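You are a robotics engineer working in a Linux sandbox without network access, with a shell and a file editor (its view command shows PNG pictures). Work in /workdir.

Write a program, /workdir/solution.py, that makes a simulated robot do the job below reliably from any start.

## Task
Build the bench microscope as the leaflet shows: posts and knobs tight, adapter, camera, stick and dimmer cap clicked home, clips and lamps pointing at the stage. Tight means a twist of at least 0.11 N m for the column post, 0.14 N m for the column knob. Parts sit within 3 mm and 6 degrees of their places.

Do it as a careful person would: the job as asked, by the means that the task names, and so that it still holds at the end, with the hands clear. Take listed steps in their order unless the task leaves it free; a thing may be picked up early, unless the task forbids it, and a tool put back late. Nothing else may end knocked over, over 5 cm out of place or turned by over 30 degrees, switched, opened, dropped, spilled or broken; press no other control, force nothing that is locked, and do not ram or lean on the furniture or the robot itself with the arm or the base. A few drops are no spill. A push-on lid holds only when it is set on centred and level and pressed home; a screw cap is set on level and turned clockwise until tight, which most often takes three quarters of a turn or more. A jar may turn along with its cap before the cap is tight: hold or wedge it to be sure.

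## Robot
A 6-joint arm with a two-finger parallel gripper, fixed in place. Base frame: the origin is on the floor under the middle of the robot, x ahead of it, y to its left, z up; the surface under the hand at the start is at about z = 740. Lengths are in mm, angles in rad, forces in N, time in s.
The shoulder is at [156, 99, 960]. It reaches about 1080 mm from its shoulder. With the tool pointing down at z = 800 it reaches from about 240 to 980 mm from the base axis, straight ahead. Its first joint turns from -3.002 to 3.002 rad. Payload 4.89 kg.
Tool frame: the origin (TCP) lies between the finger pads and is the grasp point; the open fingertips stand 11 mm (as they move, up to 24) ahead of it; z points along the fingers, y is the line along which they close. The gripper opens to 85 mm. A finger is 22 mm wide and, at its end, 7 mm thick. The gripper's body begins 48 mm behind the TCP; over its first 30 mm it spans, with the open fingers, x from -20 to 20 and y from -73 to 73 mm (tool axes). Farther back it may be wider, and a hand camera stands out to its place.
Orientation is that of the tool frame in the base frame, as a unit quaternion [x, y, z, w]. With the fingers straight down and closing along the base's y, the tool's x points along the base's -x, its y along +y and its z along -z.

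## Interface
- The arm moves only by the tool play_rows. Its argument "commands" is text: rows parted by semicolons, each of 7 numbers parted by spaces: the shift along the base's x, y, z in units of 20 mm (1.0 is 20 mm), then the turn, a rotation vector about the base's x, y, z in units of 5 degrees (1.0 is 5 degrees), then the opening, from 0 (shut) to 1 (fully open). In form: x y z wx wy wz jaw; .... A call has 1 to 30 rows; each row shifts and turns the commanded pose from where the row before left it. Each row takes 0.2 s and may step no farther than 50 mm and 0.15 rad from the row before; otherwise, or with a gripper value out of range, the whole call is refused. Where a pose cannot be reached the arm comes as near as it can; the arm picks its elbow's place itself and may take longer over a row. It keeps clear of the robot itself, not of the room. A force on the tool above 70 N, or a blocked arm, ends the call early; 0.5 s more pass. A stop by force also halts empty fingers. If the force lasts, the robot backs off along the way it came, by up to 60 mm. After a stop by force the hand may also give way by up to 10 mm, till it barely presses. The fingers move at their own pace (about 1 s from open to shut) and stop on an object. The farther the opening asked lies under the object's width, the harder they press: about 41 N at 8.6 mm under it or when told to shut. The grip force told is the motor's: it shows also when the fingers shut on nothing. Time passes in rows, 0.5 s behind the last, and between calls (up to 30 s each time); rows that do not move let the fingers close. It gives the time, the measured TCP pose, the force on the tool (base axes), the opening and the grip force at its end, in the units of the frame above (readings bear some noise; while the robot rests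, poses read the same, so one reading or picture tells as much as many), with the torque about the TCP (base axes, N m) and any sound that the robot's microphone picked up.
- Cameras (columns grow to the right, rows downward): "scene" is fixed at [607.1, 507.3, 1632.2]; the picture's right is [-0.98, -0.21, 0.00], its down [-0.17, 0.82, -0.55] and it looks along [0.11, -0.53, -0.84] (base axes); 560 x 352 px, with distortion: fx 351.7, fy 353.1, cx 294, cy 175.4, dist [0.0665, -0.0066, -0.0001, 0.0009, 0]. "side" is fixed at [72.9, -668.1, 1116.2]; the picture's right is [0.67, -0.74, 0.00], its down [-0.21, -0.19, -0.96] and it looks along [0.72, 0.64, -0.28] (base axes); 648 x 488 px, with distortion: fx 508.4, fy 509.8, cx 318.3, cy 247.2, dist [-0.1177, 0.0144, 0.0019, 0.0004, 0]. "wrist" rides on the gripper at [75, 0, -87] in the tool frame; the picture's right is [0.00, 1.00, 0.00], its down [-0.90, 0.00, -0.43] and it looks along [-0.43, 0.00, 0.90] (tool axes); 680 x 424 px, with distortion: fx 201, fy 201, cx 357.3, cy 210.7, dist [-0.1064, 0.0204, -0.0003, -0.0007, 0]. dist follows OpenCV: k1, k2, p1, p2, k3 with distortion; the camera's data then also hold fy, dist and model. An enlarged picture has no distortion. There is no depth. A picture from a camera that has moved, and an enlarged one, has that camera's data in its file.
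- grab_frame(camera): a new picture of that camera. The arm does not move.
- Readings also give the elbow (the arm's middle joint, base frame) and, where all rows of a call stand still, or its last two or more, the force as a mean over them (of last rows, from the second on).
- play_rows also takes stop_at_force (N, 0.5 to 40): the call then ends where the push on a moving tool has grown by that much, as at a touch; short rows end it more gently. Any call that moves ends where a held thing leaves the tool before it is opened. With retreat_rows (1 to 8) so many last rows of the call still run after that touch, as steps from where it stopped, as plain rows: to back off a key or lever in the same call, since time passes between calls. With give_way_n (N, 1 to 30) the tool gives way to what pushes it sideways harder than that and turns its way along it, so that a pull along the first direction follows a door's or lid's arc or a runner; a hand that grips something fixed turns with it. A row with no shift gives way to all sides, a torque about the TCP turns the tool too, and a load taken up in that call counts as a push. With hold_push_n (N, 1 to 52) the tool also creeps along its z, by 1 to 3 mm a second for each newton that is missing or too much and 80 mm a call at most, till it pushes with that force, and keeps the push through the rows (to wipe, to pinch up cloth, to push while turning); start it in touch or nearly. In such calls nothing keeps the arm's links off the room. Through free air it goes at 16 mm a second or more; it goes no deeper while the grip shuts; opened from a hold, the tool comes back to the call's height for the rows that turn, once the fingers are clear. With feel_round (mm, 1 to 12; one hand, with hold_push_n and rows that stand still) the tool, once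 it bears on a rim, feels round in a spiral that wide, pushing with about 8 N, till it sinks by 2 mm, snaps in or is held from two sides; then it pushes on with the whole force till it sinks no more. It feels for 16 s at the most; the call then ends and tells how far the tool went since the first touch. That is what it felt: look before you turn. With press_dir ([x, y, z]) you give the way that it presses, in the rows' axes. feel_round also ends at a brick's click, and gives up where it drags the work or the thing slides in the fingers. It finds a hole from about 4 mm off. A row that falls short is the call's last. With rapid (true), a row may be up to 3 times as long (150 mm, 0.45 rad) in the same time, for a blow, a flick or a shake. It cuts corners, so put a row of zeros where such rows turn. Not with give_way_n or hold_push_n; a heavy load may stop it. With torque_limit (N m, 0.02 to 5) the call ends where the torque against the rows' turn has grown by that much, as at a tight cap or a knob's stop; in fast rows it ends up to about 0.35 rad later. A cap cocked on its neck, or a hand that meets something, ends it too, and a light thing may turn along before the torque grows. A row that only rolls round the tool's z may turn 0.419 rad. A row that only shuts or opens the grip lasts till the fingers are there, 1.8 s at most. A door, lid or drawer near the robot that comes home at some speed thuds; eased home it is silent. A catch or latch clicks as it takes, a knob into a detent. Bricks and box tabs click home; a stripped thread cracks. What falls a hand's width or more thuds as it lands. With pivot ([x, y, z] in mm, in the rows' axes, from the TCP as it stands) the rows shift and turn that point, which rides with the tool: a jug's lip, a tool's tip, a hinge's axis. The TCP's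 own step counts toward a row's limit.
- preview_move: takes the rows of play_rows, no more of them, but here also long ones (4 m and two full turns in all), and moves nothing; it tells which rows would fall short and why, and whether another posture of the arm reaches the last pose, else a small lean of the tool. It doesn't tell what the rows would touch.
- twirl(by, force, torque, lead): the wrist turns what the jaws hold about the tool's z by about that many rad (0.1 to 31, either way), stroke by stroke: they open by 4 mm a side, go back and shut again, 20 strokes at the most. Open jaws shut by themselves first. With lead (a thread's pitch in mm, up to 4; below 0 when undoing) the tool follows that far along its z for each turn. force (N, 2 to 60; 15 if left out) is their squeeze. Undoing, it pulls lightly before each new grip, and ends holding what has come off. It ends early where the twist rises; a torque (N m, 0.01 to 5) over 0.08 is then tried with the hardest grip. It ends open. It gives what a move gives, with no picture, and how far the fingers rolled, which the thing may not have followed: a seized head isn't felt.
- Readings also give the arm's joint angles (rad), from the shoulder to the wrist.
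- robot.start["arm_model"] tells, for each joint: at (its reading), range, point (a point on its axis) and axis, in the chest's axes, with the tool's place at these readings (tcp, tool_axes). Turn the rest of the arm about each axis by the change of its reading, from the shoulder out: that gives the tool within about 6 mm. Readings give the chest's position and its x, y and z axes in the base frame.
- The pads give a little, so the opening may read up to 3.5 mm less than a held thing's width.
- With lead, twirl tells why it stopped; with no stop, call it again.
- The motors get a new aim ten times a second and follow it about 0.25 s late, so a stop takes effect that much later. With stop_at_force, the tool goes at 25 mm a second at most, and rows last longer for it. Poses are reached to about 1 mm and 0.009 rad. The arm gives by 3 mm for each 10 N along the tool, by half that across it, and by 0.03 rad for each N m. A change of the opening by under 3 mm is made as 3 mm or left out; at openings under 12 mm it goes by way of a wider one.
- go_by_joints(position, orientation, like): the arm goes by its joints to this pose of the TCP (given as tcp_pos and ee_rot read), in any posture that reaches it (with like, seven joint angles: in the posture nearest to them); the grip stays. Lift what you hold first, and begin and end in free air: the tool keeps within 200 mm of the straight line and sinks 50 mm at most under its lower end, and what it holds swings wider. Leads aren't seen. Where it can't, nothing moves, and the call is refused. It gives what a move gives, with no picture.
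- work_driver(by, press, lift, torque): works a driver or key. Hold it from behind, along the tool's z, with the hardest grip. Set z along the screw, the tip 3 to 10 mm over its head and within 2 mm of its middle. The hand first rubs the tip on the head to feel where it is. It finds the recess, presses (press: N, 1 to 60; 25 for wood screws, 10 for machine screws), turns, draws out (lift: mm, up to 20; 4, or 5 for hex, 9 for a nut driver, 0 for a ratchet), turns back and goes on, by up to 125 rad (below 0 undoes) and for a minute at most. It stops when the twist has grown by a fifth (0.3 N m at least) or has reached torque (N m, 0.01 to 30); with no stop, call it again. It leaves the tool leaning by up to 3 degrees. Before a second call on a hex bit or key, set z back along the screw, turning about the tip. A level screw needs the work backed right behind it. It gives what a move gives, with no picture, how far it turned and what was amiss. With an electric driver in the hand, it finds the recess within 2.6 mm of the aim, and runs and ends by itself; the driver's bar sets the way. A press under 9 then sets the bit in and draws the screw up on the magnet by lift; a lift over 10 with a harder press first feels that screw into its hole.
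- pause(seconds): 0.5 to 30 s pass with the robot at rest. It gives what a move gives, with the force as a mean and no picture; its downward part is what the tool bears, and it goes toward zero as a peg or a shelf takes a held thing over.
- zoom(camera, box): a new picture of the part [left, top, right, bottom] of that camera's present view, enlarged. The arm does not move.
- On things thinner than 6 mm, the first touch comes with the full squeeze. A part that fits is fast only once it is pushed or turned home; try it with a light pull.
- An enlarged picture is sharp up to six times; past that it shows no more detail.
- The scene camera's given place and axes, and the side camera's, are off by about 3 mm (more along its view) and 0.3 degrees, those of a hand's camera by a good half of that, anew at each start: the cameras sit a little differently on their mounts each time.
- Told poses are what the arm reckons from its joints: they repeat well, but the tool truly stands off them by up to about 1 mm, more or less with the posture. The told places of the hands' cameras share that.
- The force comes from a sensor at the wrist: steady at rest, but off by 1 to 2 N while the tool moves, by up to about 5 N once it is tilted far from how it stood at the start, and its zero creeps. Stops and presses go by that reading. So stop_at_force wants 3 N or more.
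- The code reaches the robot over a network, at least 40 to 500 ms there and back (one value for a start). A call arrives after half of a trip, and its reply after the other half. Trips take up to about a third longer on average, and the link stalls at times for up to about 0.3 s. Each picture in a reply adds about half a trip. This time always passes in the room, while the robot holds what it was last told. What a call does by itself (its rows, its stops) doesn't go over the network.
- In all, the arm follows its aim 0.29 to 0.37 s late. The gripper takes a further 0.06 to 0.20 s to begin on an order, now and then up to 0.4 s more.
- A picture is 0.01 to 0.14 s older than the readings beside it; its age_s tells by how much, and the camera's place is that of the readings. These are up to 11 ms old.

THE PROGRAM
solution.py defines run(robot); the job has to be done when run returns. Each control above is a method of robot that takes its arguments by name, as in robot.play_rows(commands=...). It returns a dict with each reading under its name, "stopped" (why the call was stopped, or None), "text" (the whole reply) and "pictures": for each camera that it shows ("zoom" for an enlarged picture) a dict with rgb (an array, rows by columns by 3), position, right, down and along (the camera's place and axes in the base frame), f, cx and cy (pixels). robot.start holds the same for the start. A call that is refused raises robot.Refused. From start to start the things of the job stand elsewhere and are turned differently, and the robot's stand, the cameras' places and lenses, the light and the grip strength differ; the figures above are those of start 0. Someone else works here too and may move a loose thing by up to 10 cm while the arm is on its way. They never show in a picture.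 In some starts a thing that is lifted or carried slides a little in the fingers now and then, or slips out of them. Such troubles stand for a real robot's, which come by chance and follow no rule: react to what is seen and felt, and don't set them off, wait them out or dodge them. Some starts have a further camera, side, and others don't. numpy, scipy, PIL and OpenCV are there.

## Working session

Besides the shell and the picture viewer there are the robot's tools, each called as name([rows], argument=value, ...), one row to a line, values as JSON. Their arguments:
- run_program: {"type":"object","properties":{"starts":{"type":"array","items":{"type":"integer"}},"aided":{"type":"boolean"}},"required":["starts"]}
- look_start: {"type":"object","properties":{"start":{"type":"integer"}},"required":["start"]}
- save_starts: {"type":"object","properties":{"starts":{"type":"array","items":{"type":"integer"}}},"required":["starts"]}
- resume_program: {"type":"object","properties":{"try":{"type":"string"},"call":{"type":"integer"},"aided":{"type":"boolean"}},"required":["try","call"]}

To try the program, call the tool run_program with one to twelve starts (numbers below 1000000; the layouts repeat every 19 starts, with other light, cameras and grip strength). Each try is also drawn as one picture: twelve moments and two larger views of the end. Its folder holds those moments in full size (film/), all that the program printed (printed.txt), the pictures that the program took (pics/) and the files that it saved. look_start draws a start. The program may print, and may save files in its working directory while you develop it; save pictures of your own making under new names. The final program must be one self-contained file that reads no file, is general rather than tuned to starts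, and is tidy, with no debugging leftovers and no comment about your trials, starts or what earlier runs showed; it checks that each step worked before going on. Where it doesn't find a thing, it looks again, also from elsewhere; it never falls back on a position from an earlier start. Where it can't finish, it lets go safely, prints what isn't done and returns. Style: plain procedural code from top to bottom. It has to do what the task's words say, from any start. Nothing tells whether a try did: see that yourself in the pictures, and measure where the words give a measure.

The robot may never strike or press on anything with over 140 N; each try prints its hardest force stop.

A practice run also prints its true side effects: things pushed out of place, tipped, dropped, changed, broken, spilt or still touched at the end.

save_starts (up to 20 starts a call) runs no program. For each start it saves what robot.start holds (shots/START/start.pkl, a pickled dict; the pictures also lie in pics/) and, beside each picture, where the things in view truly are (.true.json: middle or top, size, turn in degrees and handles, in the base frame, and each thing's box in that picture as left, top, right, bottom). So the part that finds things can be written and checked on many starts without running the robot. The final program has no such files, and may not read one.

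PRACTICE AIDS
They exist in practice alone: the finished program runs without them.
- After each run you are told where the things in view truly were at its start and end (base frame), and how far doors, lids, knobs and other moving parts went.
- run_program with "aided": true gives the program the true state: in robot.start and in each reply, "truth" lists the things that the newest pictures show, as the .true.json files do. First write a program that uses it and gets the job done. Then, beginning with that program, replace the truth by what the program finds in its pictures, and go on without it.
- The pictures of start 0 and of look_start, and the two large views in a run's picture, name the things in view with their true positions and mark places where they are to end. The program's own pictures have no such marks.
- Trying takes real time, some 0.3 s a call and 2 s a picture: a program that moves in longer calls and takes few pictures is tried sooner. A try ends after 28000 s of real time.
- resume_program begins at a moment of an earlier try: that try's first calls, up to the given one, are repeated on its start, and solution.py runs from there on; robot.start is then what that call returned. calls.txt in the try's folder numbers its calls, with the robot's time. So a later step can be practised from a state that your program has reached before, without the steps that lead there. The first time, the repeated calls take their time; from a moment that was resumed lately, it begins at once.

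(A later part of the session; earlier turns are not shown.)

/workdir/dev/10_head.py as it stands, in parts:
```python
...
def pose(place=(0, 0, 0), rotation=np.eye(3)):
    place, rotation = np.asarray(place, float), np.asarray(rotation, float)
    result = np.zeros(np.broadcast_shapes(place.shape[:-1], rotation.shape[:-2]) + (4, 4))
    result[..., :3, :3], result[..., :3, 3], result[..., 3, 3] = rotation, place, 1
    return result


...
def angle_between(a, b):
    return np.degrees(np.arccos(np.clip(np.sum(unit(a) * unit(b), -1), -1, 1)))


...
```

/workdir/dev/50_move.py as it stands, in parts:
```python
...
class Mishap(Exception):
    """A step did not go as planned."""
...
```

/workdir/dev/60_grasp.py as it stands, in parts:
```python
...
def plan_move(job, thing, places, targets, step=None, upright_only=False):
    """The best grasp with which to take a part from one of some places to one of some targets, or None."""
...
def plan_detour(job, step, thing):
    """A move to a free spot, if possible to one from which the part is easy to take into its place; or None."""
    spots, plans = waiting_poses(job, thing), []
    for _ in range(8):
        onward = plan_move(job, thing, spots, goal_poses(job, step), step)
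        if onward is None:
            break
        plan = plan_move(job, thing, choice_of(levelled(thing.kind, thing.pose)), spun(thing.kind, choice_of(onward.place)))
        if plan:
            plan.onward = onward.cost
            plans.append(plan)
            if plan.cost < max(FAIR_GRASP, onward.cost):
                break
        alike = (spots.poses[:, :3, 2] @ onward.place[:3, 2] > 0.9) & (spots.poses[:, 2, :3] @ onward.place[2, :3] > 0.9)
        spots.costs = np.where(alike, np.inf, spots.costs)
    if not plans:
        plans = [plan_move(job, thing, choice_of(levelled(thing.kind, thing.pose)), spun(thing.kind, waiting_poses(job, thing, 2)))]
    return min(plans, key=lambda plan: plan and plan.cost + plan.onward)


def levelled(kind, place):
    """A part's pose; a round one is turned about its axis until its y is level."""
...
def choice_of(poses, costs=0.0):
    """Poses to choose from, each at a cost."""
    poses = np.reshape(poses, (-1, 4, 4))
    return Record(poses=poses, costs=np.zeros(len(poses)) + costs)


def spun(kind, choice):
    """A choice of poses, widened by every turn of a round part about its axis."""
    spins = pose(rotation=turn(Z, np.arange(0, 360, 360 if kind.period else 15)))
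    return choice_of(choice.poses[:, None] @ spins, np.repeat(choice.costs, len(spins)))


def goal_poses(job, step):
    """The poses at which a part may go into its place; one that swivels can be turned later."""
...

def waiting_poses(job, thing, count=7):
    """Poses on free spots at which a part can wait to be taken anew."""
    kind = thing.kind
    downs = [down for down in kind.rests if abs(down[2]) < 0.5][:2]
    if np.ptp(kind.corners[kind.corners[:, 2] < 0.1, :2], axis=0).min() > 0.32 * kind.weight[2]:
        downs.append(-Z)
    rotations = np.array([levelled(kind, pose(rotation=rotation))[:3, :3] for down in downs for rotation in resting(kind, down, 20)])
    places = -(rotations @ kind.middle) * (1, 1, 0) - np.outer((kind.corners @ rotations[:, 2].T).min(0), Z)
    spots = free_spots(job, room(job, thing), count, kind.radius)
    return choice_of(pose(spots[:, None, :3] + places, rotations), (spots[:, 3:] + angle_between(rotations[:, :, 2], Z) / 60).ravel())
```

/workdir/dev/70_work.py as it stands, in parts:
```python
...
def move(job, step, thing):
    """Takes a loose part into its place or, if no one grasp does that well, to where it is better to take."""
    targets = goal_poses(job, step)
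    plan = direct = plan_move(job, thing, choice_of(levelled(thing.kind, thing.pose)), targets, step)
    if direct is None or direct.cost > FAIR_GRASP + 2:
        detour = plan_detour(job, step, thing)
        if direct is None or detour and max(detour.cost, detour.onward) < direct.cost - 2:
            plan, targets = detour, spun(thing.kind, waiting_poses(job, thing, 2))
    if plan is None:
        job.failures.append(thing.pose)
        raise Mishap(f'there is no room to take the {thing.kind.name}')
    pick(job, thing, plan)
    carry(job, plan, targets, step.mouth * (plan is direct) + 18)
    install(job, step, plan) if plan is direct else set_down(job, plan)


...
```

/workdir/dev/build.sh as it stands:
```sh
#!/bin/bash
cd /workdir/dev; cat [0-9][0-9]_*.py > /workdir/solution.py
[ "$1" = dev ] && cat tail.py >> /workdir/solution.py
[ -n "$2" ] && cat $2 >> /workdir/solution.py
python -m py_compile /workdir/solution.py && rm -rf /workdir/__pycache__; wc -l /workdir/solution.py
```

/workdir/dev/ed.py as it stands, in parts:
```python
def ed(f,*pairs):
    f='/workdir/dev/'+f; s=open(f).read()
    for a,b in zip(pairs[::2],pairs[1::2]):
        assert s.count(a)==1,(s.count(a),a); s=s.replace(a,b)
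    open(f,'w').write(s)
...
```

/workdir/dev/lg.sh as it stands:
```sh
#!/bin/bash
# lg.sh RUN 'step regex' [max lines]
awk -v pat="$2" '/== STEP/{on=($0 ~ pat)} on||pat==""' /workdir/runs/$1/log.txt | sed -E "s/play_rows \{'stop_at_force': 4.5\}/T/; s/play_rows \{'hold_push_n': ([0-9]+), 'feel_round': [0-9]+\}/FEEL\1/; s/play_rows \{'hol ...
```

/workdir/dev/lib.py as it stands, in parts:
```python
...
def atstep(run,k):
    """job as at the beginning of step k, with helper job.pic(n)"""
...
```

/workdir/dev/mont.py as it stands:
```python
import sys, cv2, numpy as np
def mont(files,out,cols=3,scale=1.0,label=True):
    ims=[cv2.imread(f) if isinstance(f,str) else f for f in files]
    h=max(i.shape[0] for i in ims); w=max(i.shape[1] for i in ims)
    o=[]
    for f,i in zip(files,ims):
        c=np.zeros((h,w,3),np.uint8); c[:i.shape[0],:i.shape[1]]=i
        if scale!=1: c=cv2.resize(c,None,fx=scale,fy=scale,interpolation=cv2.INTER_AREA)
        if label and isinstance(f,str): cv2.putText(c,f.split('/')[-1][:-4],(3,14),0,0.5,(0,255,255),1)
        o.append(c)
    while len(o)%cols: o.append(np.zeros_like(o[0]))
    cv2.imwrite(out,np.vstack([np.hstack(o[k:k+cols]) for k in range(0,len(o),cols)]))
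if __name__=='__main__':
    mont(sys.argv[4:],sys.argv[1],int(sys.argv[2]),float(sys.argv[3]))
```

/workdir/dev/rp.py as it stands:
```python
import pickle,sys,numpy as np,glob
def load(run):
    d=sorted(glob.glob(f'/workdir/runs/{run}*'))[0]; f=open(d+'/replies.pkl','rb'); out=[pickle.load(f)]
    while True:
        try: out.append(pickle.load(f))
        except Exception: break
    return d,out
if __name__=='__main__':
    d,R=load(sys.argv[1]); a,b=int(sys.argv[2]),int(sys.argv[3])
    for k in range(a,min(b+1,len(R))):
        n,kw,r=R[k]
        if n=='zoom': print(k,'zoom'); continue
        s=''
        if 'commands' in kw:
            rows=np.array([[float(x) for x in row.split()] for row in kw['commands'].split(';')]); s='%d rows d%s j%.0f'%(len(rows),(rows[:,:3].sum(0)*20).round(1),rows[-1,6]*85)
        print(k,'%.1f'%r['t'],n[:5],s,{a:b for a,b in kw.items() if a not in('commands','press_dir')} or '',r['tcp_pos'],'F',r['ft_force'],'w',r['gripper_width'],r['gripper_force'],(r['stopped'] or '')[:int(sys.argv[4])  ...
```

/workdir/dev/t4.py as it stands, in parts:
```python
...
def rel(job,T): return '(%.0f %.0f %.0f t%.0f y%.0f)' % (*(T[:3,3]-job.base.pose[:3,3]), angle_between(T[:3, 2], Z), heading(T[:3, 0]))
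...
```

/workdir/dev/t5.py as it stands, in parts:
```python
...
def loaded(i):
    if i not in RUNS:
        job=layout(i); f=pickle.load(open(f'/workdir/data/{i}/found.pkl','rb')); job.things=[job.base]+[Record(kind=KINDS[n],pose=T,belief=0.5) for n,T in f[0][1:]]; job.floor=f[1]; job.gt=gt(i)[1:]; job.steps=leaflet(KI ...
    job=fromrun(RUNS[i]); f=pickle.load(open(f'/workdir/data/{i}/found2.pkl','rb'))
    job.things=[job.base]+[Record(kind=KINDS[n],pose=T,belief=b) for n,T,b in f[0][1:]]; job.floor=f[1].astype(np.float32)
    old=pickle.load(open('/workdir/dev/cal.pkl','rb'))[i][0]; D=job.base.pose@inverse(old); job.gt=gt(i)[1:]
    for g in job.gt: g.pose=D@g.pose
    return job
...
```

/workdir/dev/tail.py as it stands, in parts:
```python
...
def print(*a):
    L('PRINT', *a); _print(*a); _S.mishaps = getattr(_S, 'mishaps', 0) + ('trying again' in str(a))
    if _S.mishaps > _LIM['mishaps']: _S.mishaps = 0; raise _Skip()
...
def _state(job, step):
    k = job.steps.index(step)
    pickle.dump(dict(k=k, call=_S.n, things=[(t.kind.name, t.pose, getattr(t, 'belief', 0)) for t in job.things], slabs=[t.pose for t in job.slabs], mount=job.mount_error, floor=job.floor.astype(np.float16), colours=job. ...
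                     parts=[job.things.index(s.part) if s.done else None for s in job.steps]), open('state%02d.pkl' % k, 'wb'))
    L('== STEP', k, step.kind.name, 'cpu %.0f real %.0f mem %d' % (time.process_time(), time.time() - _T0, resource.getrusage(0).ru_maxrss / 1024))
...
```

```bash
cd /workdir/dev; export OMP_NUM_THREADS=1 OPENBLAS_NUM_THREADS=1; (timeout 500 python t4.py 14 15 16 17 18 > /tmp/t4a.txt 2>&1 &  
cat > e.py <<'EOF'
from lib import *
def desc(job,r): return r and 'c%.1f w%d l%d o%d/%d t%.0f/%.0f'%(r.cost, r.hold.grip.width, r.hold.lean, r.opening, r.release, angle_between((r.place @ r.grasp)[:3, 2], -Z), angle_between((r.target @ r.grasp)[:3, 2], -Z))
job=atstep('019_start38',9)
used=[s.part for s in job.steps if s.done]
th=[t for t in job.things if t.kind is job.step.kind and t not in used][0]
print(job.rel(th.pose))
t0=time.time(); p=plan_move(job,th,choice_of(levelled(th.kind,th.pose)),goal_poses(job,job.step),job.step); print(desc(job,p),time.time()-t0)
p=plan_detour(job,job.step,th); print(desc(job,p),p and (job.rel(p.target),p.onward),time.time()-t0)
EOF
python e.py; ./lg.sh 019_start38 'lamp|plan|inspect' 400 200 | tail -30; wait); cat /tmp/t4a.txt | cut -c1-230
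```

```text
(119.9 -364.4 -15.2 t92.2 y-82)
None 0.1298682689666748
c10.0 w72 l75 o82/82 t10/15 ('(-122.0 -234.8 -9.0 t90.0 y80)', np.float64(15.335021864216996)) 9.159308195114136
c542 p172 plan 0.1s None
c542 p172 plan 1.6s cost 14.6 w18 lean 330 open 28/54 tilt 60/30 at [ -0. -15.8 40.7] to (30.1 74.0 -11.0 t0 y-123)
c542 p172 plan 0.0s None
c542 p172 plan 1.5s cost 14.6 w8 lean 330 open 18/44 tilt 61/30 at [ -4.7 -17.6 51.3] to (30.1 74.0 -11.0 t0 y-123)
c542 p172 plan 0.0s None
c542 p172 plan 1.4s cost 14.9 w18 lean 330 open 28/54 tilt 60/30 at [ -0. -15.8 40.7] to (30.1 74.0 -11.0 t0 y-123)
c542 p172 plan 0.0s None
c542 p172 plan 1.4s cost 15.0 w18 lean 330 open 28/54 tilt 60/30 at [ -0. -15.8 40.7] to (30.1 74.0 -11.0 t0 y-123)
c542 p172 plan 0.0s None
c542 p172 plan 1.3s cost 15.3 w18 lean 330 open 28/54 tilt 60/30 at [ 0. 14.5 38.5] to (30.1 74.0 -11.0 t0 y87)
c542 p172 plan 0.1s None
c542 p172 plan 1.3s cost 15.2 w18 lean 330 open 28/54 tilt 60/30 at [ 0. 14.5 38.5] to (30.1 74.0 -11.0 t0 y87)
c542 p172 plan 0.1s None
c542 p172 plan 1.2s cost 15.4 w18 lean 330 open 28/54 tilt 60/30 at [ 0. 14.5 38.5] to (30.1 74.0 -11.0 t0 y87)
c542 p172 plan 0.1s None
c542 p172 plan 1.2s cost 15.4 w18 lean 330 open 28/54 tilt 60/30 at [ -0. -15.8 40.7] to (30.1 74.0 -11.0 t0 y-123)
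c542 p172 plan 0.0s None
c542 p172 plan 0.1s None
c542 p172 PRINT side lamp: there is no room to take the side lamp; trying again
c549 p175 inspect True 0.56 (120.3 -364.2 -16.4 t92 y-82) moved 0.1 
c549 p175 plan 0.1s None
c549 p175 plan 1.6s cost 14.6 w18 lean 330 open 28/54 tilt 60/30 at [ -0. -15.8 40.7] to (30.1 74.0 -11.0 t0 y-123)
c549 p175 plan 0.0s None
c549 p175 plan 1.6s cost 14.6 w8 lean 330 open 18/44 tilt 61/30 at [ -4.7 -17.6 51.3] to (30.1 74.0 -11.0 t0 y-123)
c549 p175 plan 0.0s None
c549 p175 plan 1.5s cost 14.9 w18 lean 330 open 28/54 tilt 60/30 at [ -0. -15.8 40.7] to (30.1 74.0 -11.0 t0 y-123)
c549 p175 plan 0.0s None
c549 p175 plan 1.4s cost 15.0 w18 lean 330 open 28/54 tilt 60/30 at [ -0. -15.8 40.7] to (30.1 74.0 -11.0 t0 y-123)
c549 p175 plan 0.0s None
c549 p175 plan 1.3s cost 15.3 w18 lean 330 open 28/54 tilt 60/30 at [ 0. 14.5 38.5] to (30.1 74.0 -11.0 t0 y87)
L14 65s
   stage clip (-42 290 -11 t91 y-86) | [direct None] park c8.5 w10 l90 o20/20 t3/4(-77 -229 -12 t90 y-96) | c10.6 w13 l330 o23/23 t60/30 1s
   stage clip (-135 272 -11 t91 y152) | [direct None] park c9.7 w6 l270 o16/16 t6/4(-89 -221 -12 t90 y-56) | c13.4 w13 l322 o23/23 t53/38 4s
L15 50s
   stage clip (-152 284 -11 t89 y100) | [direct 16.2] park c8.1 w6 l270 o16/16 t2/4(-65 -225 -12 t90 y-96) | c10.6 w13 l330 o23/23 t60/30 1s
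   zoom lens (189 -57 -6 t89 y-82) | [direct None] park c5.7 w42 l105 o52/52 t16/22(72 -198 -2 t83 y-0) | c4.4 w42 l45 o52/52 t38/45 11s
L16 67s
   stage clip (-144 303 -19 t91 y-24) | [direct None] park c12.6 w0 l142 o11/11 t33/57(-14 312 -12 t90 y-116) | c11.0 w13 l330 o23/23 t60/30 6s
   spacer tube (250 22 -13 t90 y115) | [direct None] park c2.8 w26 l90 o36/36 t0/0(6 -282 -5 t90 y-40) | c5.8 w26 l60 o36/36 t30/60 17s
L17 62s
   stage clip (-48 282 -12 t88 y-87) | [direct None] park c11.3 w10 l82 o20/20 t5/8(59 -213 -12 t90 y-56) | c11.8 w13 l322 o23/23 t53/38 1s
   column knob (89 392 -2 t179 y-169) | [direct None] park c9.0 w28 l240 o38/38 t59/30(78 174 -4 t90 y90) | c11.3 w28 l60 o38/38 t33/60 | adjust 0 c5.2 w28 l0 o38/38 t0/0 25s
L18 60s
   stage clip (-87 372 -21 t84 y-65) | [direct 17.3] park c9.2 w31 l120 o41/41 t13/34(-30 260 -12 t90 y4) | c10.2 w13 l330 o23/23 t60/30 1s
   stage clip (-126 274 -11 t91 y163) | [direct None] park c10.0 w0 l82 o11/11 t2/3(-30 260 -12 t90 y4) | c10.7 w13 l330 o23/23 t60/30 2s
```

```bash
cd /workdir/dev; export OMP_NUM_THREADS=1 OPENBLAS_NUM_THREADS=1; cat > e.py <<'EOF'
from ed import *
ed('60_grasp.py', '''    if not plans:
        plans = [plan_move(job, thing, choice_of(levelled(thing.kind, thing.pose)), spun(thing.kind, waiting_poses(job, thing, 2)))]
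    return min(plans, key=lambda plan: plan and plan.cost + plan.onward)
''', '''    if plans:
        return min(plans, key=lambda plan: plan.cost + plan.onward)
    return (plan_move(job, thing, here, spun(thing.kind, waiting_poses(job, thing, 2)))
            or plan_move(job, thing, here, spun(thing.kind, waiting_poses(job, thing, 2, [-thing.pose[2, :3]]))))
''',
'''    spots, plans = waiting_poses(job, thing), []
''','''    here, spots, plans = choice_of(levelled(thing.kind, thing.pose)), waiting_poses(job, thing), []
''',
'''        plan = plan_move(job, thing, choice_of(levelled(thing.kind, thing.pose)), spun(thing.kind, choice_of(onward.place)))
''','''        plan = plan_move(job, thing, here, spun(thing.kind, choice_of(onward.place)))
''',
'''def waiting_poses(job, thing, count=7):
    """Poses on free spots at which a part can wait to be taken anew."""
    kind = thing.kind
    downs = [down for down in kind.rests if abs(down[2]) < 0.5][:2]
    if np.ptp(kind.corners[kind.corners[:, 2] < 0.1, :2], axis=0).min() > 0.32 * kind.weight[2]:
        downs.append(-Z)
''','''def waiting_poses(job, thing, count=7, downs=None):
    """Poses on free spots at which a part can wait to be taken anew: on a side, on a broad foot or with given directions down."""
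    kind = thing.kind
    stands = np.ptp(kind.corners[kind.corners[:, 2] < 0.1, :2], axis=0).min() > 0.32 * kind.weight[2]
    downs = downs or [down for down in kind.rests if abs(down[2]) < 0.5][:2] + [-Z] * int(stands)
''')
ed('70_work.py','''        job.failures.append(thing.pose)
        raise Mishap(f'there is no room to take the {thing.kind.name}')
''','''        job.failures.append(thing.pose)
        job.mirages += [thing] * int(thing.belief < 0.45)
        job.stale = True
        raise Mishap(f'there is no room to take the {thing.kind.name}')
''')
ed('tail.py',"open('state%02d.pkl' % k, 'wb'))","open('state%02d.pkl' % (19 if os.path.exists('state18.pkl') else k), 'wb'))")
EOF
python e.py; cat ed.py; ./build.sh dev; cat limits.txt; cat > e.py <<'EOF'
from t5 import *
def desc(job,r): return r and 'c%.1f w%d l%d o%d/%d t%.0f/%.0f'%(r.cost, r.hold.grip.width, r.hold.lean, r.opening, r.release, angle_between((r.place @ r.grasp)[:3, 2], -Z), angle_between((r.target @ r.grasp)[:3, 2], -Z))
job=loaded(13); job.views=None
for th in job.things:
    if th.kind.grips and th.pose[2,2]<0.9:
        job.step=[s for s in job.steps if s.kind is th.kind][0]
        p=plan_move(job, th, choice_of(levelled(th.kind, th.pose)), spun(th.kind, waiting_poses(job, th, 2, [-th.pose[2, :3]])))
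        print(th.kind.name,job.rel(th.pose),desc(job,p),p and job.rel(p.target)); p=plan_detour(job,job.step,th); print(desc(job,p))
EOF
python e.py
```

```text
def ed(f,*pairs):
    f='/workdir/dev/'+f; s=open(f).read()
    for a,b in zip(pairs[::2],pairs[1::2]):
        assert s.count(a)==1,(s.count(a),a); s=s.replace(a,b)
    open(f,'w').write(s)
def fn(f,name,new):
    import re
    f='/workdir/dev/'+f; s=open(f).read(); m=re.search(r'^def %s\(.*?(?=^\S|\Z)'%name,s.replace('\n\n\n','\n \n\n'),re.S|re.M); assert m,name
    a=s.index('def %s('%name) if s.startswith('def %s('%name) else s.index('\ndef %s('%name)+1
    m=re.search(r'\n(?=[^\s)])',s[a:]); b=a+m.start()+1 if m else len(s)
    tail='\n\n' if s[:b].endswith('\n\n\n') else ''
    open(f,'w').write(s[:a]+(new.strip('\n')+'\n'+tail if new else '')+s[b:])
2047 /workdir/solution.py
6500 100
stage plate (-69.8 165.0 -2.6 t179.8 y-178) c7.6 w60 l180 o70/70 t0/0 (-10.0 -234.0 -10.5 t179.8 y-173)
c7.6 w60 l180 o70/70 t0/0
spacer tube (163.0 61.2 56.3 t179.9 y31) c5.1 w26 l180 o36/36 t0/0 (34.0 -161.9 56.1 t179.9 y-15)
c5.3 w26 l240 o36/36 t60/30
spacer tube (197.8 191.0 48.0 t179.9 y18) c5.1 w26 l180 o36/36 t0/0 (34.0 -161.9 56.1 t179.9 y-30)
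c5.3 w26 l240 o36/36 t60/30
column knob (-27.0 400.6 -2.6 t179.2 y-172) c7.9 w20 l180 o30/30 t1/1 (1.8 -246.1 5.9 t179.2 y-30)
c11.4 w20 l150 o30/30 t31/60
stage clip (-158.2 306.5 -25.1 t27.6 y122) c3.4 w13 l30 o23/23 t2/2 (53.4 -174.9 -17.1 t27.6 y140)
c13.9 w13 l322 o23/23 t45/53
stage clip (-68.1 367.7 5.1 t179.3 y-62) c8.0 w6 l180 o16/16 t1/1 (39.6 -147.6 13.1 t179.3 y-97)
c12.2 w6 l150 o16/16 t31/60
```

run_program(starts=[48,49,50,51,52,53,54,55,56,57])

```text
start 48: the program ran to its end; ended at 1928 s after 964 calls; force stops 0; side effects: none; picture: runs/020_start48/film.png
truly, at the start (base frame, mm): stage plate middle [650.0, 93.0, 760.0], turned -88.0 degrees; stage clip middle [648.0, 259.0, 753.0], turned 128.0 degrees; spacer tube middle [746.0, 229.0, 785.0], turned 77.0 degrees; stage clip middle [554.0, 186.0, 748.0], turned 118.0 degrees; spacer tube middle [863.0, -1.0, 785.0], turned 118.0 degrees; lens arm middle [808.0, 108.0, 765.0], turned -90.0 degrees; ring light middle [744.0, -221.0, 764.0], turned -91.0 degrees; zoom lens middle [738.0, -294.0, 790.0], turned 34.0 degrees; small monitor middle [847.0, -232.0, 787.0], turned -90.0 degrees; side lamp middle [921.0, -254.0, 776.0], turned 83.0 degrees; side lamp middle [894.0, -437.0, 755.0], turned -130.0 degrees; column post middle [855.0, 250.0, 800.0], turned 180.0 degrees; column post middle [855.0, 206.0, 800.0], turned 180.0 degrees; column knob middle [729.0, 277.0, 760.0], turned 81.0 degrees; column knob middle [694.0, 229.0, 760.0], turned 94.0 degrees; mount adapter middle [748.0, -367.0, 759.0], turned -178.0 degrees
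truly, at the end (base frame, mm): stage plate middle [764.0, -101.0, 770.0], turned -72.0 degrees; stage clip middle [722.0, -40.0, 771.0], turned 117.0 degrees; spacer tube middle [855.0, -102.0, 803.0], turned 43.0 degrees; stage clip middle [772.0, -136.0, 771.0], turned 120.0 degrees; spacer tube middle [836.0, -45.0, 803.0], turned -89.0 degrees; lens arm middle [843.0, 2.0, 786.0], turned -35.0 degrees; ring light middle [739.0, -238.0, 764.0], turned -94.0 degrees; zoom lens middle [716.0, -276.0, 790.0], turned 37.0 degrees; small monitor middle [824.0, -223.0, 790.0], turned -86.0 degrees; side lamp middle [904.0, -245.0, 749.0], turned -11.0 degrees; side lamp middle [635.0, -96.0, 757.0], turned 33.0 degrees; column post middle [855.0, -101.0, 819.0], turned 129.0 degrees; column post middle [836.0, -44.0, 819.0], turned -170.0 degrees; column knob middle [694.0, 340.0, 752.0], turned -5.0 degrees; column knob middle [635.0, 243.0, 760.0], turned 96.0 degrees; mount adapter middle [731.0, -348.0, 759.0], turned -175.0 degrees
side lamp: the arm fell short; trying again
lens arm: the base is no longer where it was; trying again
Not done: side lamp, lens arm, column knob, column knob, ring light, zoom lens, adapter, camera, monitor, stick

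start 49: the program ran to its end; ended at 1792 s after 922 calls; force stops 0; side effects: none; picture: runs/020_start49/film.png
truly, at the start (base frame, mm): stage plate middle [550.0, 143.0, 760.0], turned -88.0 degrees; stage clip middle [539.0, 343.0, 747.0], turned 28.0 degrees; spacer tube middle [482.0, 268.0, 785.0], turned 78.0 degrees; stage clip middle [537.0, 212.0, 753.0], turned 168.0 degrees; spacer tube middle [824.0, 80.0, 777.0], turned 31.0 degrees; lens arm middle [708.0, 158.0, 765.0], turned -90.0 degrees; ring light middle [655.0, -170.0, 764.0], turned -90.0 degrees; zoom lens middle [655.0, -254.0, 790.0], turned -90.0 degrees; small monitor middle [747.0, -182.0, 787.0], turned -90.0 degrees; side lamp middle [782.0, -239.0, 784.0], turned 89.0 degrees; side lamp middle [717.0, -355.0, 784.0], turned 75.0 degrees; column post middle [755.0, 300.0, 800.0], turned 180.0 degrees; column post middle [755.0, 256.0, 800.0], turned 180.0 degrees; column knob middle [626.0, 316.0, 760.0], turned -120.0 degrees; column knob middle [597.0, 248.0, 760.0], turned 20.0 degrees; mount adapter middle [594.0, -323.0, 759.0], turned -131.0 degrees
truly, at the end (base frame, mm): stage plate middle [603.0, -22.0, 770.0], turned -90.0 degrees; stage clip middle [603.0, -59.0, 771.0], turned 88.0 degrees; spacer tube middle [689.0, -51.0, 803.0], turned -27.0 degrees; stage clip middle [602.0, 16.0, 771.0], turned -94.0 degrees; spacer tube middle [689.0, 8.0, 803.0], turned 164.0 degrees; lens arm middle [640.0, -7.0, 856.0], turned -90.0 degrees; ring light middle [604.0, -22.0, 854.0], turned -60.0 degrees; zoom lens middle [604.0, -22.0, 868.0], turned -74.0 degrees; small monitor middle [663.0, 37.0, 899.0], turned -90.0 degrees; side lamp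 middle [650.0, -93.0, 790.0], turned 123.0 degrees; side lamp middle [650.0, 50.0, 790.0], turned -122.0 degrees; column post middle [689.0, -52.0, 819.0], turned 111.0 degrees; column post middle [689.0, 8.0, 819.0], turned 155.0 degrees; column knob middle [689.0, 8.0, 872.0], turned -157.0 degrees; column knob middle [689.0, -52.0, 872.0], turned -20.0 degrees; video camera middle [602.0, -22.0, 938.0], turned -90.0 degrees
spacer tube: the spacer tube slipped out of the fingers; trying again
The microscope is built.

start 50: the program ran to its end; ended at 1810 s after 935 calls; force stops 0; side effects: none; picture: runs/020_start50/film.png
truly, at the start (base frame, mm): stage plate middle [600.0, 43.0, 760.0], turned -88.0 degrees; stage clip middle [590.0, 188.0, 767.0], turned 0.0 degrees; spacer tube middle [528.0, 239.0, 777.0], turned -77.0 degrees; stage clip middle [570.0, 108.0, 753.0], turned 143.0 degrees; spacer tube middle [875.0, 113.0, 777.0], turned -144.0 degrees; lens arm middle [758.0, 58.0, 765.0], turned -90.0 degrees; ring light middle [820.0, -162.0, 764.0], turned -138.0 degrees; zoom lens middle [705.0, -305.0, 790.0], turned 41.0 degrees; small monitor middle [797.0, -282.0, 787.0], turned -90.0 degrees; side lamp middle [849.0, -371.0, 776.0], turned -107.0 degrees; side lamp middle [761.0, -430.0, 784.0], turned -160.0 degrees; column post middle [805.0, 200.0, 800.0], turned -180.0 degrees; column post middle [805.0, 156.0, 800.0], turned -180.0 degrees; column knob middle [687.0, 213.0, 760.0], turned 46.0 degrees; column knob middle [642.0, 146.0, 760.0], turned -69.0 degrees; mount adapter middle [650.0, -423.0, 759.0], turned -17.0 degrees
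truly, at the end (base frame, mm): stage plate middle [652.0, -122.0, 770.0], turned -90.0 degrees; stage clip middle [652.0, -159.0, 771.0], turned 90.0 degrees; spacer tube middle [738.0, -92.0, 803.0], turned 178.0 degrees; stage clip middle [652.0, -85.0, 771.0], turned -90.0 degrees; spacer tube middle [738.0, -152.0, 803.0], turned -143.0 degrees; lens arm middle [689.0, -107.0, 856.0], turned -90.0 degrees; ring light middle [653.0, -122.0, 854.0], turned 179.0 degrees; zoom lens middle [654.0, -121.0, 868.0], turned 42.0 degrees; small monitor middle [713.0, -63.0, 898.0], turned -90.0 degrees; side lamp middle [699.0, -50.0, 790.0], turned -124.0 degrees; side lamp middle [699.0, -194.0, 790.0], turned 122.0 degrees; column post middle [738.0, -152.0, 819.0], turned 93.0 degrees; column post middle [738.0, -92.0, 819.0], turned 155.0 degrees; column knob middle [738.0, -152.0, 872.0], turned -22.0 degrees; column knob middle [738.0, -92.0, 872.0], turned -96.0 degrees; mount adapter middle [653.0, -121.0, 913.0], turned -1.0 degrees
stage clip: the fingers did not close on the stage clip; trying again
The microscope is built.

start 51: the program ran to its end; ended at 1933 s after 909 calls; force stops 0; side effects: none; picture: runs/020_start51/film.png
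truly, at the start (base frame, mm): stage plate middle [500.0, 93.0, 760.0], turned -88.0 degrees; stage clip middle [509.0, 283.0, 755.0], turned -62.0 degrees; spacer tube middle [733.0, -11.0, 785.0], turned -133.0 degrees; stage clip middle [401.0, 251.0, 748.0], turned 122.0 degrees; spacer tube middle [768.0, 119.0, 777.0], turned -166.0 degrees; lens arm middle [658.0, 108.0, 765.0], turned -90.0 degrees; ring light middle [413.0, -317.0, 760.0], turned -132.0 degrees; zoom lens middle [708.0, -113.0, 790.0], turned -157.0 degrees; small monitor middle [697.0, -232.0, 787.0], turned -90.0 degrees; side lamp middle [648.0, -305.0, 784.0], turned 154.0 degrees; side lamp middle [738.0, -368.0, 784.0], turned -1.0 degrees; column post middle [705.0, 250.0, 800.0], turned -180.0 degrees; column post middle [705.0, 206.0, 800.0], turned -180.0 degrees; column knob middle [543.0, 328.0, 752.0], turned 160.0 degrees; column knob middle [513.0, 198.0, 760.0], turned 65.0 degrees; mount adapter middle [525.0, -383.0, 759.0], turned 73.0 degrees
truly, at the end (base frame, mm): stage plate middle [552.0, -72.0, 770.0], turned -90.0 degrees; stage clip middle [552.0, -109.0, 771.0], turned 90.0 degrees; spacer tube middle [638.0, -102.0, 803.0], turned -118.0 degrees; stage clip middle [552.0, -35.0, 771.0], turned -90.0 degrees; spacer tube middle [638.0, -42.0, 803.0], turned 105.0 degrees; lens arm middle [589.0, -58.0, 856.0], turned -89.0 degrees; ring light middle [553.0, -73.0, 854.0], turned -147.0 degrees; zoom lens middle [553.0, -73.0, 868.0], turned -171.0 degrees; small monitor middle [611.0, -13.0, 898.0], turned -90.0 degrees; side lamp middle [599.0, -144.0, 790.0], turned 123.0 degrees; side lamp middle [598.0, 0.0, 790.0], turned -123.0 degrees; column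 post middle [638.0, -102.0, 819.0], turned 91.0 degrees; column post middle [638.0, -42.0, 819.0], turned 150.0 degrees; column knob middle [638.0, -42.0, 872.0], turned -10.0 degrees; column knob middle [638.0, -102.0, 872.0], turned 42.0 degrees; mount adapter middle [552.0, -73.0, 913.0], turned 89.0 degrees
The microscope is built.

start 52: the program ran to its end; ended at 1907 s after 897 calls; force stops 0; side effects: none; picture: runs/020_start52/film.png
truly, at the start (base frame, mm): stage plate middle [700.0, 93.0, 760.0], turned -88.0 degrees; stage clip middle [629.0, 220.0, 752.0], turned 153.0 degrees; spacer tube middle [843.0, 248.0, 785.0], turned -90.0 degrees; stage clip middle [713.0, 202.0, 753.0], turned -86.0 degrees; spacer tube middle [971.0, 196.0, 777.0], turned 17.0 degrees; lens arm middle [840.0, 93.0, 765.0], turned 89.0 degrees; ring light middle [805.0, -220.0, 764.0], turned -90.0 degrees; zoom lens middle [742.0, -292.0, 790.0], turned 127.0 degrees; small monitor middle [897.0, -232.0, 787.0], turned -90.0 degrees; side lamp middle [811.0, -300.0, 784.0], turned 21.0 degrees; side lamp middle [848.0, -363.0, 784.0], turned 108.0 degrees; column post middle [905.0, 250.0, 800.0], turned 180.0 degrees; column post middle [905.0, 206.0, 800.0], turned 180.0 degrees; column knob middle [770.0, 246.0, 760.0], turned 180.0 degrees; column knob middle [770.0, 186.0, 760.0], turned 180.0 degrees; mount adapter middle [730.0, -396.0, 759.0], turned 53.0 degrees
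truly, at the end (base frame, mm): stage plate middle [751.0, -72.0, 770.0], turned -90.0 degrees; stage clip middle [751.0, -110.0, 771.0], turned 91.0 degrees; spacer tube middle [838.0, -102.0, 803.0], turned -120.0 degrees; stage clip middle [752.0, -35.0, 771.0], turned -91.0 degrees; spacer tube middle [838.0, -42.0, 803.0], turned -73.0 degrees; lens arm middle [789.0, -58.0, 856.0], turned -90.0 degrees; ring light middle [753.0, -72.0, 854.0], turned -30.0 degrees; zoom lens middle [753.0, -72.0, 868.0], turned 143.0 degrees; small monitor middle [812.0, -14.0, 899.0], turned -90.0 degrees; side lamp middle [799.0, -145.0, 790.0], turned 122.0 degrees; side lamp middle [798.0, -1.0, 790.0], turned -123.0 degrees; column post middle [838.0, -102.0, 819.0], turned 111.0 degrees; column post middle [838.0, -42.0, 819.0], turned 164.0 degrees; column knob middle [838.0, -102.0, 872.0], turned 102.0 degrees; column knob middle [838.0, -42.0, 872.0], turned 171.0 degrees; mount adapter middle [752.0, -72.0, 913.0], turned 86.0 degrees
The microscope is built.

start 53: the program ran to its end; ended at 1769 s after 935 calls; force stops 0; side effects: none; picture: runs/020_start53/film.png
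truly, at the start (base frame, mm): stage plate middle [650.0, 193.0, 760.0], turned -88.0 degrees; stage clip middle [580.0, 328.0, 753.0], turned 101.0 degrees; spacer tube middle [682.0, 437.0, 753.0], turned 172.0 degrees; stage clip middle [587.0, 176.0, 753.0], turned -103.0 degrees; spacer tube middle [815.0, 344.0, 785.0], turned -158.0 degrees; lens arm middle [808.0, 208.0, 765.0], turned -90.0 degrees; ring light middle [923.0, -226.0, 756.0], turned 4.0 degrees; zoom lens middle [951.0, -28.0, 761.0], turned -89.0 degrees; small monitor middle [847.0, -132.0, 787.0], turned -90.0 degrees; side lamp middle [750.0, -180.0, 784.0], turned -92.0 degrees; side lamp middle [777.0, -260.0, 784.0], turned 83.0 degrees; column post middle [855.0, 350.0, 800.0], turned 180.0 degrees; column post middle [855.0, 306.0, 800.0], turned 180.0 degrees; column knob middle [720.0, 346.0, 760.0], turned 180.0 degrees; column knob middle [662.0, 272.0, 760.0], turned 178.0 degrees; mount adapter middle [725.0, -276.0, 759.0], turned 9.0 degrees
truly, at the end (base frame, mm): stage plate middle [702.0, 27.0, 770.0], turned -90.0 degrees; stage clip middle [702.0, -10.0, 771.0], turned 90.0 degrees; spacer tube middle [789.0, 57.0, 803.0], turned 16.0 degrees; stage clip middle [703.0, 64.0, 771.0], turned -90.0 degrees; spacer tube middle [789.0, -3.0, 803.0], turned -173.0 degrees; lens arm middle [740.0, 42.0, 856.0], turned -90.0 degrees; ring light middle [702.0, 27.0, 854.0], turned 19.0 degrees; zoom lens middle [703.0, 27.0, 868.0], turned 109.0 degrees; small monitor middle [763.0, 87.0, 898.0], turned -90.0 degrees; side lamp middle [748.0, -45.0, 790.0], turned 123.0 degrees; side lamp middle [749.0, 99.0, 790.0], turned -122.0 degrees; column post middle [788.0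, -3.0, 819.0], turned 111.0 degrees; column post middle [788.0, 57.0, 819.0], turned -172.0 degrees; column knob middle [788.0, 57.0, 872.0], turned 142.0 degrees; column knob middle [788.0, -3.0, 872.0], turned 175.0 degrees; mount adapter middle [702.0, 27.0, 913.0], turned 24.0 degrees
spacer tube: the arm fell short; trying again
The microscope is built.

start 54: the program ran to its end; ended at 1855 s after 940 calls; force stops 0; side effects: none; picture: runs/020_start54/film.png
truly, at the start (base frame, mm): stage plate middle [550.0, 93.0, 760.0], turned -88.0 degrees; stage clip middle [503.0, 265.0, 751.0], turned -93.0 degrees; spacer tube middle [833.0, -56.0, 753.0], turned -81.0 degrees; stage clip middle [482.0, 210.0, 759.0], turned -32.0 degrees; spacer tube middle [809.0, 162.0, 777.0], turned -4.0 degrees; lens arm middle [708.0, 108.0, 765.0], turned -90.0 degrees; ring light middle [690.0, -224.0, 764.0], turned -174.0 degrees; zoom lens middle [700.0, -308.0, 790.0], turned -112.0 degrees; small monitor middle [747.0, -232.0, 787.0], turned -90.0 degrees; side lamp middle [830.0, -355.0, 776.0], turned -58.0 degrees; side lamp middle [748.0, -382.0, 786.0], turned 180.0 degrees; column post middle [755.0, 250.0, 800.0], turned 180.0 degrees; column post middle [755.0, 206.0, 800.0], turned 180.0 degrees; column knob middle [688.0, 209.0, 760.0], turned 119.0 degrees; column knob middle [620.0, 186.0, 760.0], turned 180.0 degrees; mount adapter middle [695.0, -372.0, 759.0], turned -176.0 degrees
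truly, at the end (base frame, mm): stage plate middle [602.0, -71.0, 770.0], turned -90.0 degrees; stage clip middle [603.0, -108.0, 771.0], turned 90.0 degrees; spacer tube middle [689.0, -41.0, 803.0], turned -106.0 degrees; stage clip middle [602.0, -34.0, 771.0], turned -90.0 degrees; spacer tube middle [689.0, -101.0, 803.0], turned -4.0 degrees; lens arm middle [639.0, -56.0, 856.0], turned -90.0 degrees; ring light middle [603.0, -71.0, 854.0], turned -144.0 degrees; zoom lens middle [603.0, -71.0, 868.0], turned -113.0 degrees; small monitor middle [663.0, -12.0, 898.0], turned -90.0 degrees; side lamp middle [649.0, 1.0, 790.0], turned -122.0 degrees; side lamp middle [650.0, -144.0, 790.0], turned 122.0 degrees; column post middle [689.0, -101.0, 819.0], turned 109.0 degrees; column post middle [689.0, -41.0, 819.0], turned 175.0 degrees; column knob middle [689.0, -41.0, 872.0], turned 63.0 degrees; column knob middle [689.0, -101.0, 872.0], turned 162.0 degrees; mount adapter middle [602.0, -71.0, 913.0], turned -161.0 degrees
stick: the stick slipped out of the fingers; trying again
The microscope is built.

start 55: the program ran to its end; ended at 1704 s after 851 calls; force stops 0; side effects: none; picture: runs/020_start55/film.png
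truly, at the start (base frame, mm): stage plate middle [500.0, 43.0, 760.0], turned -88.0 degrees; stage clip middle [490.0, 188.0, 767.0], turned 0.0 degrees; spacer tube middle [755.0, 13.0, 777.0], turned 168.0 degrees; stage clip middle [507.0, 144.0, 753.0], turned -88.0 degrees; spacer tube middle [471.0, 283.0, 753.0], turned -2.0 degrees; lens arm middle [658.0, 58.0, 765.0], turned -90.0 degrees; ring light middle [758.0, -139.0, 760.0], turned 140.0 degrees; zoom lens middle [581.0, -288.0, 790.0], turned -29.0 degrees; small monitor middle [697.0, -282.0, 787.0], turned -90.0 degrees; side lamp middle [749.0, -398.0, 776.0], turned 18.0 degrees; side lamp middle [637.0, -448.0, 784.0], turned 131.0 degrees; column post middle [705.0, 200.0, 800.0], turned 180.0 degrees; column post middle [705.0, 156.0, 800.0], turned 180.0 degrees; column knob middle [659.0, 270.0, 752.0], turned 147.0 degrees; column knob middle [557.0, 162.0, 760.0], turned -26.0 degrees; mount adapter middle [579.0, -417.0, 759.0], turned -86.0 degrees
truly, at the end (base frame, mm): stage plate middle [552.0, -123.0, 770.0], turned -90.0 degrees; stage clip middle [552.0, -160.0, 771.0], turned 89.0 degrees; spacer tube middle [638.0, -153.0, 803.0], turned -177.0 degrees; stage clip middle [552.0, -85.0, 771.0], turned -91.0 degrees; spacer tube middle [638.0, -92.0, 803.0], turned -75.0 degrees; lens arm middle [589.0, -108.0, 856.0], turned -90.0 degrees; ring light middle [553.0, -124.0, 854.0], turned -102.0 degrees; zoom lens middle [553.0, -124.0, 868.0], turned -14.0 degrees; small monitor middle [613.0, -64.0, 899.0], turned -90.0 degrees; side lamp middle [599.0, -195.0, 790.0], turned 122.0 degrees; side lamp middle [599.0, -50.0, 790.0], turned -122.0 degrees; column post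 middle [638.0, -153.0, 819.0], turned 97.0 degrees; column post middle [638.0, -93.0, 819.0], turned 155.0 degrees; column knob middle [638.0, -93.0, 872.0], turned 144.0 degrees; column knob middle [638.0, -153.0, 872.0], turned -49.0 degrees; mount adapter middle [552.0, -124.0, 913.0], turned -72.0 degrees
The microscope is built.

start 56: the program ran to its end; ended at 1823 s after 873 calls; force stops 0; side effects: none; picture: runs/020_start56/film.png
truly, at the start (base frame, mm): stage plate middle [600.0, 43.0, 760.0], turned -88.0 degrees; stage clip middle [575.0, 232.0, 751.0], turned -65.0 degrees; spacer tube middle [873.0, 111.0, 777.0], turned -21.0 degrees; stage clip middle [534.0, 171.0, 753.0], turned 163.0 degrees; spacer tube middle [820.0, -44.0, 785.0], turned 168.0 degrees; lens arm middle [758.0, 58.0, 765.0], turned -90.0 degrees; ring light middle [516.0, -185.0, 761.0], turned -159.0 degrees; zoom lens middle [730.0, -379.0, 790.0], turned -40.0 degrees; small monitor middle [797.0, -282.0, 787.0], turned -90.0 degrees; side lamp middle [840.0, -370.0, 784.0], turned 40.0 degrees; side lamp middle [753.0, -448.0, 784.0], turned 152.0 degrees; column post middle [805.0, 200.0, 800.0], turned 180.0 degrees; column post middle [805.0, 156.0, 800.0], turned 180.0 degrees; column knob middle [643.0, 204.0, 760.0], turned 98.0 degrees; column knob middle [721.0, 168.0, 760.0], turned 144.0 degrees; mount adapter middle [656.0, -431.0, 759.0], turned -144.0 degrees
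truly, at the end (base frame, mm): stage plate middle [652.0, -122.0, 770.0], turned -90.0 degrees; stage clip middle [652.0, -160.0, 771.0], turned 89.0 degrees; spacer tube middle [738.0, -92.0, 803.0], turned -111.0 degrees; stage clip middle [652.0, -85.0, 771.0], turned -91.0 degrees; spacer tube middle [739.0, -152.0, 803.0], turned -177.0 degrees; lens arm middle [689.0, -106.0, 856.0], turned -90.0 degrees; ring light middle [654.0, -121.0, 854.0], turned -150.0 degrees; zoom lens middle [654.0, -121.0, 868.0], turned -25.0 degrees; small monitor middle [713.0, -62.0, 899.0], turned -90.0 degrees; side lamp middle [699.0, -195.0, 790.0], turned 123.0 degrees; side lamp middle [699.0, -51.0, 790.0], turned -121.0 degrees; column post middle [738.0, -152.0, 819.0], turned 90.0 degrees; column post middle [738.0, -92.0, 819.0], turned 155.0 degrees; column knob middle [738.0, -152.0, 872.0], turned 71.0 degrees; column knob middle [738.0, -92.0, 872.0], turned 44.0 degrees; mount adapter middle [653.0, -121.0, 913.0], turned -130.0 degrees
The microscope is built.

start 57: the program ran to its end; ended at 1885 s after 900 calls; force stops 0; side effects: none; picture: runs/020_start57/film.png
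truly, at the start (base frame, mm): stage plate middle [650.0, 93.0, 760.0], turned -88.0 degrees; stage clip middle [657.0, 246.0, 753.0], turned 101.0 degrees; spacer tube middle [786.0, 325.0, 753.0], turned 3.0 degrees; stage clip middle [584.0, 151.0, 753.0], turned 80.0 degrees; spacer tube middle [922.0, 168.0, 777.0], turned 171.0 degrees; lens arm middle [808.0, 108.0, 765.0], turned -90.0 degrees; ring light middle [755.0, -220.0, 764.0], turned -90.0 degrees; zoom lens middle [943.0, -409.0, 761.0], turned -96.0 degrees; small monitor middle [847.0, -232.0, 787.0], turned -90.0 degrees; side lamp middle [881.0, -296.0, 784.0], turned 65.0 degrees; side lamp middle [805.0, -444.0, 749.0], turned -81.0 degrees; column post middle [855.0, 250.0, 800.0], turned 180.0 degrees; column post middle [855.0, 206.0, 800.0], turned 180.0 degrees; column knob middle [742.0, 221.0, 760.0], turned -92.0 degrees; column knob middle [689.0, 181.0, 760.0], turned 120.0 degrees; mount adapter middle [754.0, -377.0, 759.0], turned 180.0 degrees
truly, at the end (base frame, mm): stage plate middle [702.0, -71.0, 770.0], turned -90.0 degrees; stage clip middle [703.0, -34.0, 771.0], turned -90.0 degrees; spacer tube middle [789.0, -42.0, 803.0], turned 15.0 degrees; stage clip middle [703.0, -110.0, 771.0], turned 90.0 degrees; spacer tube middle [789.0, -102.0, 803.0], turned 126.0 degrees; lens arm middle [740.0, -58.0, 856.0], turned -90.0 degrees; ring light middle [702.0, -72.0, 854.0], turned -60.0 degrees; zoom lens middle [703.0, -72.0, 868.0], turned 20.0 degrees; small monitor middle [763.0, -13.0, 899.0], turned -90.0 degrees; side lamp middle [750.0, -143.0, 790.0], turned 123.0 degrees; side lamp middle [750.0, 1.0, 790.0], turned -123.0 degrees; column post middle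 [789.0, -102.0, 819.0], turned 111.0 degrees; column post middle [789.0, -42.0, 819.0], turned 171.0 degrees; column knob middle [789.0, -42.0, 872.0], turned -115.0 degrees; column knob middle [789.0, -102.0, 872.0], turned 103.0 degrees; mount adapter middle [701.0, -72.0, 913.0], turned -150.0 degrees
The microscope is built.
```

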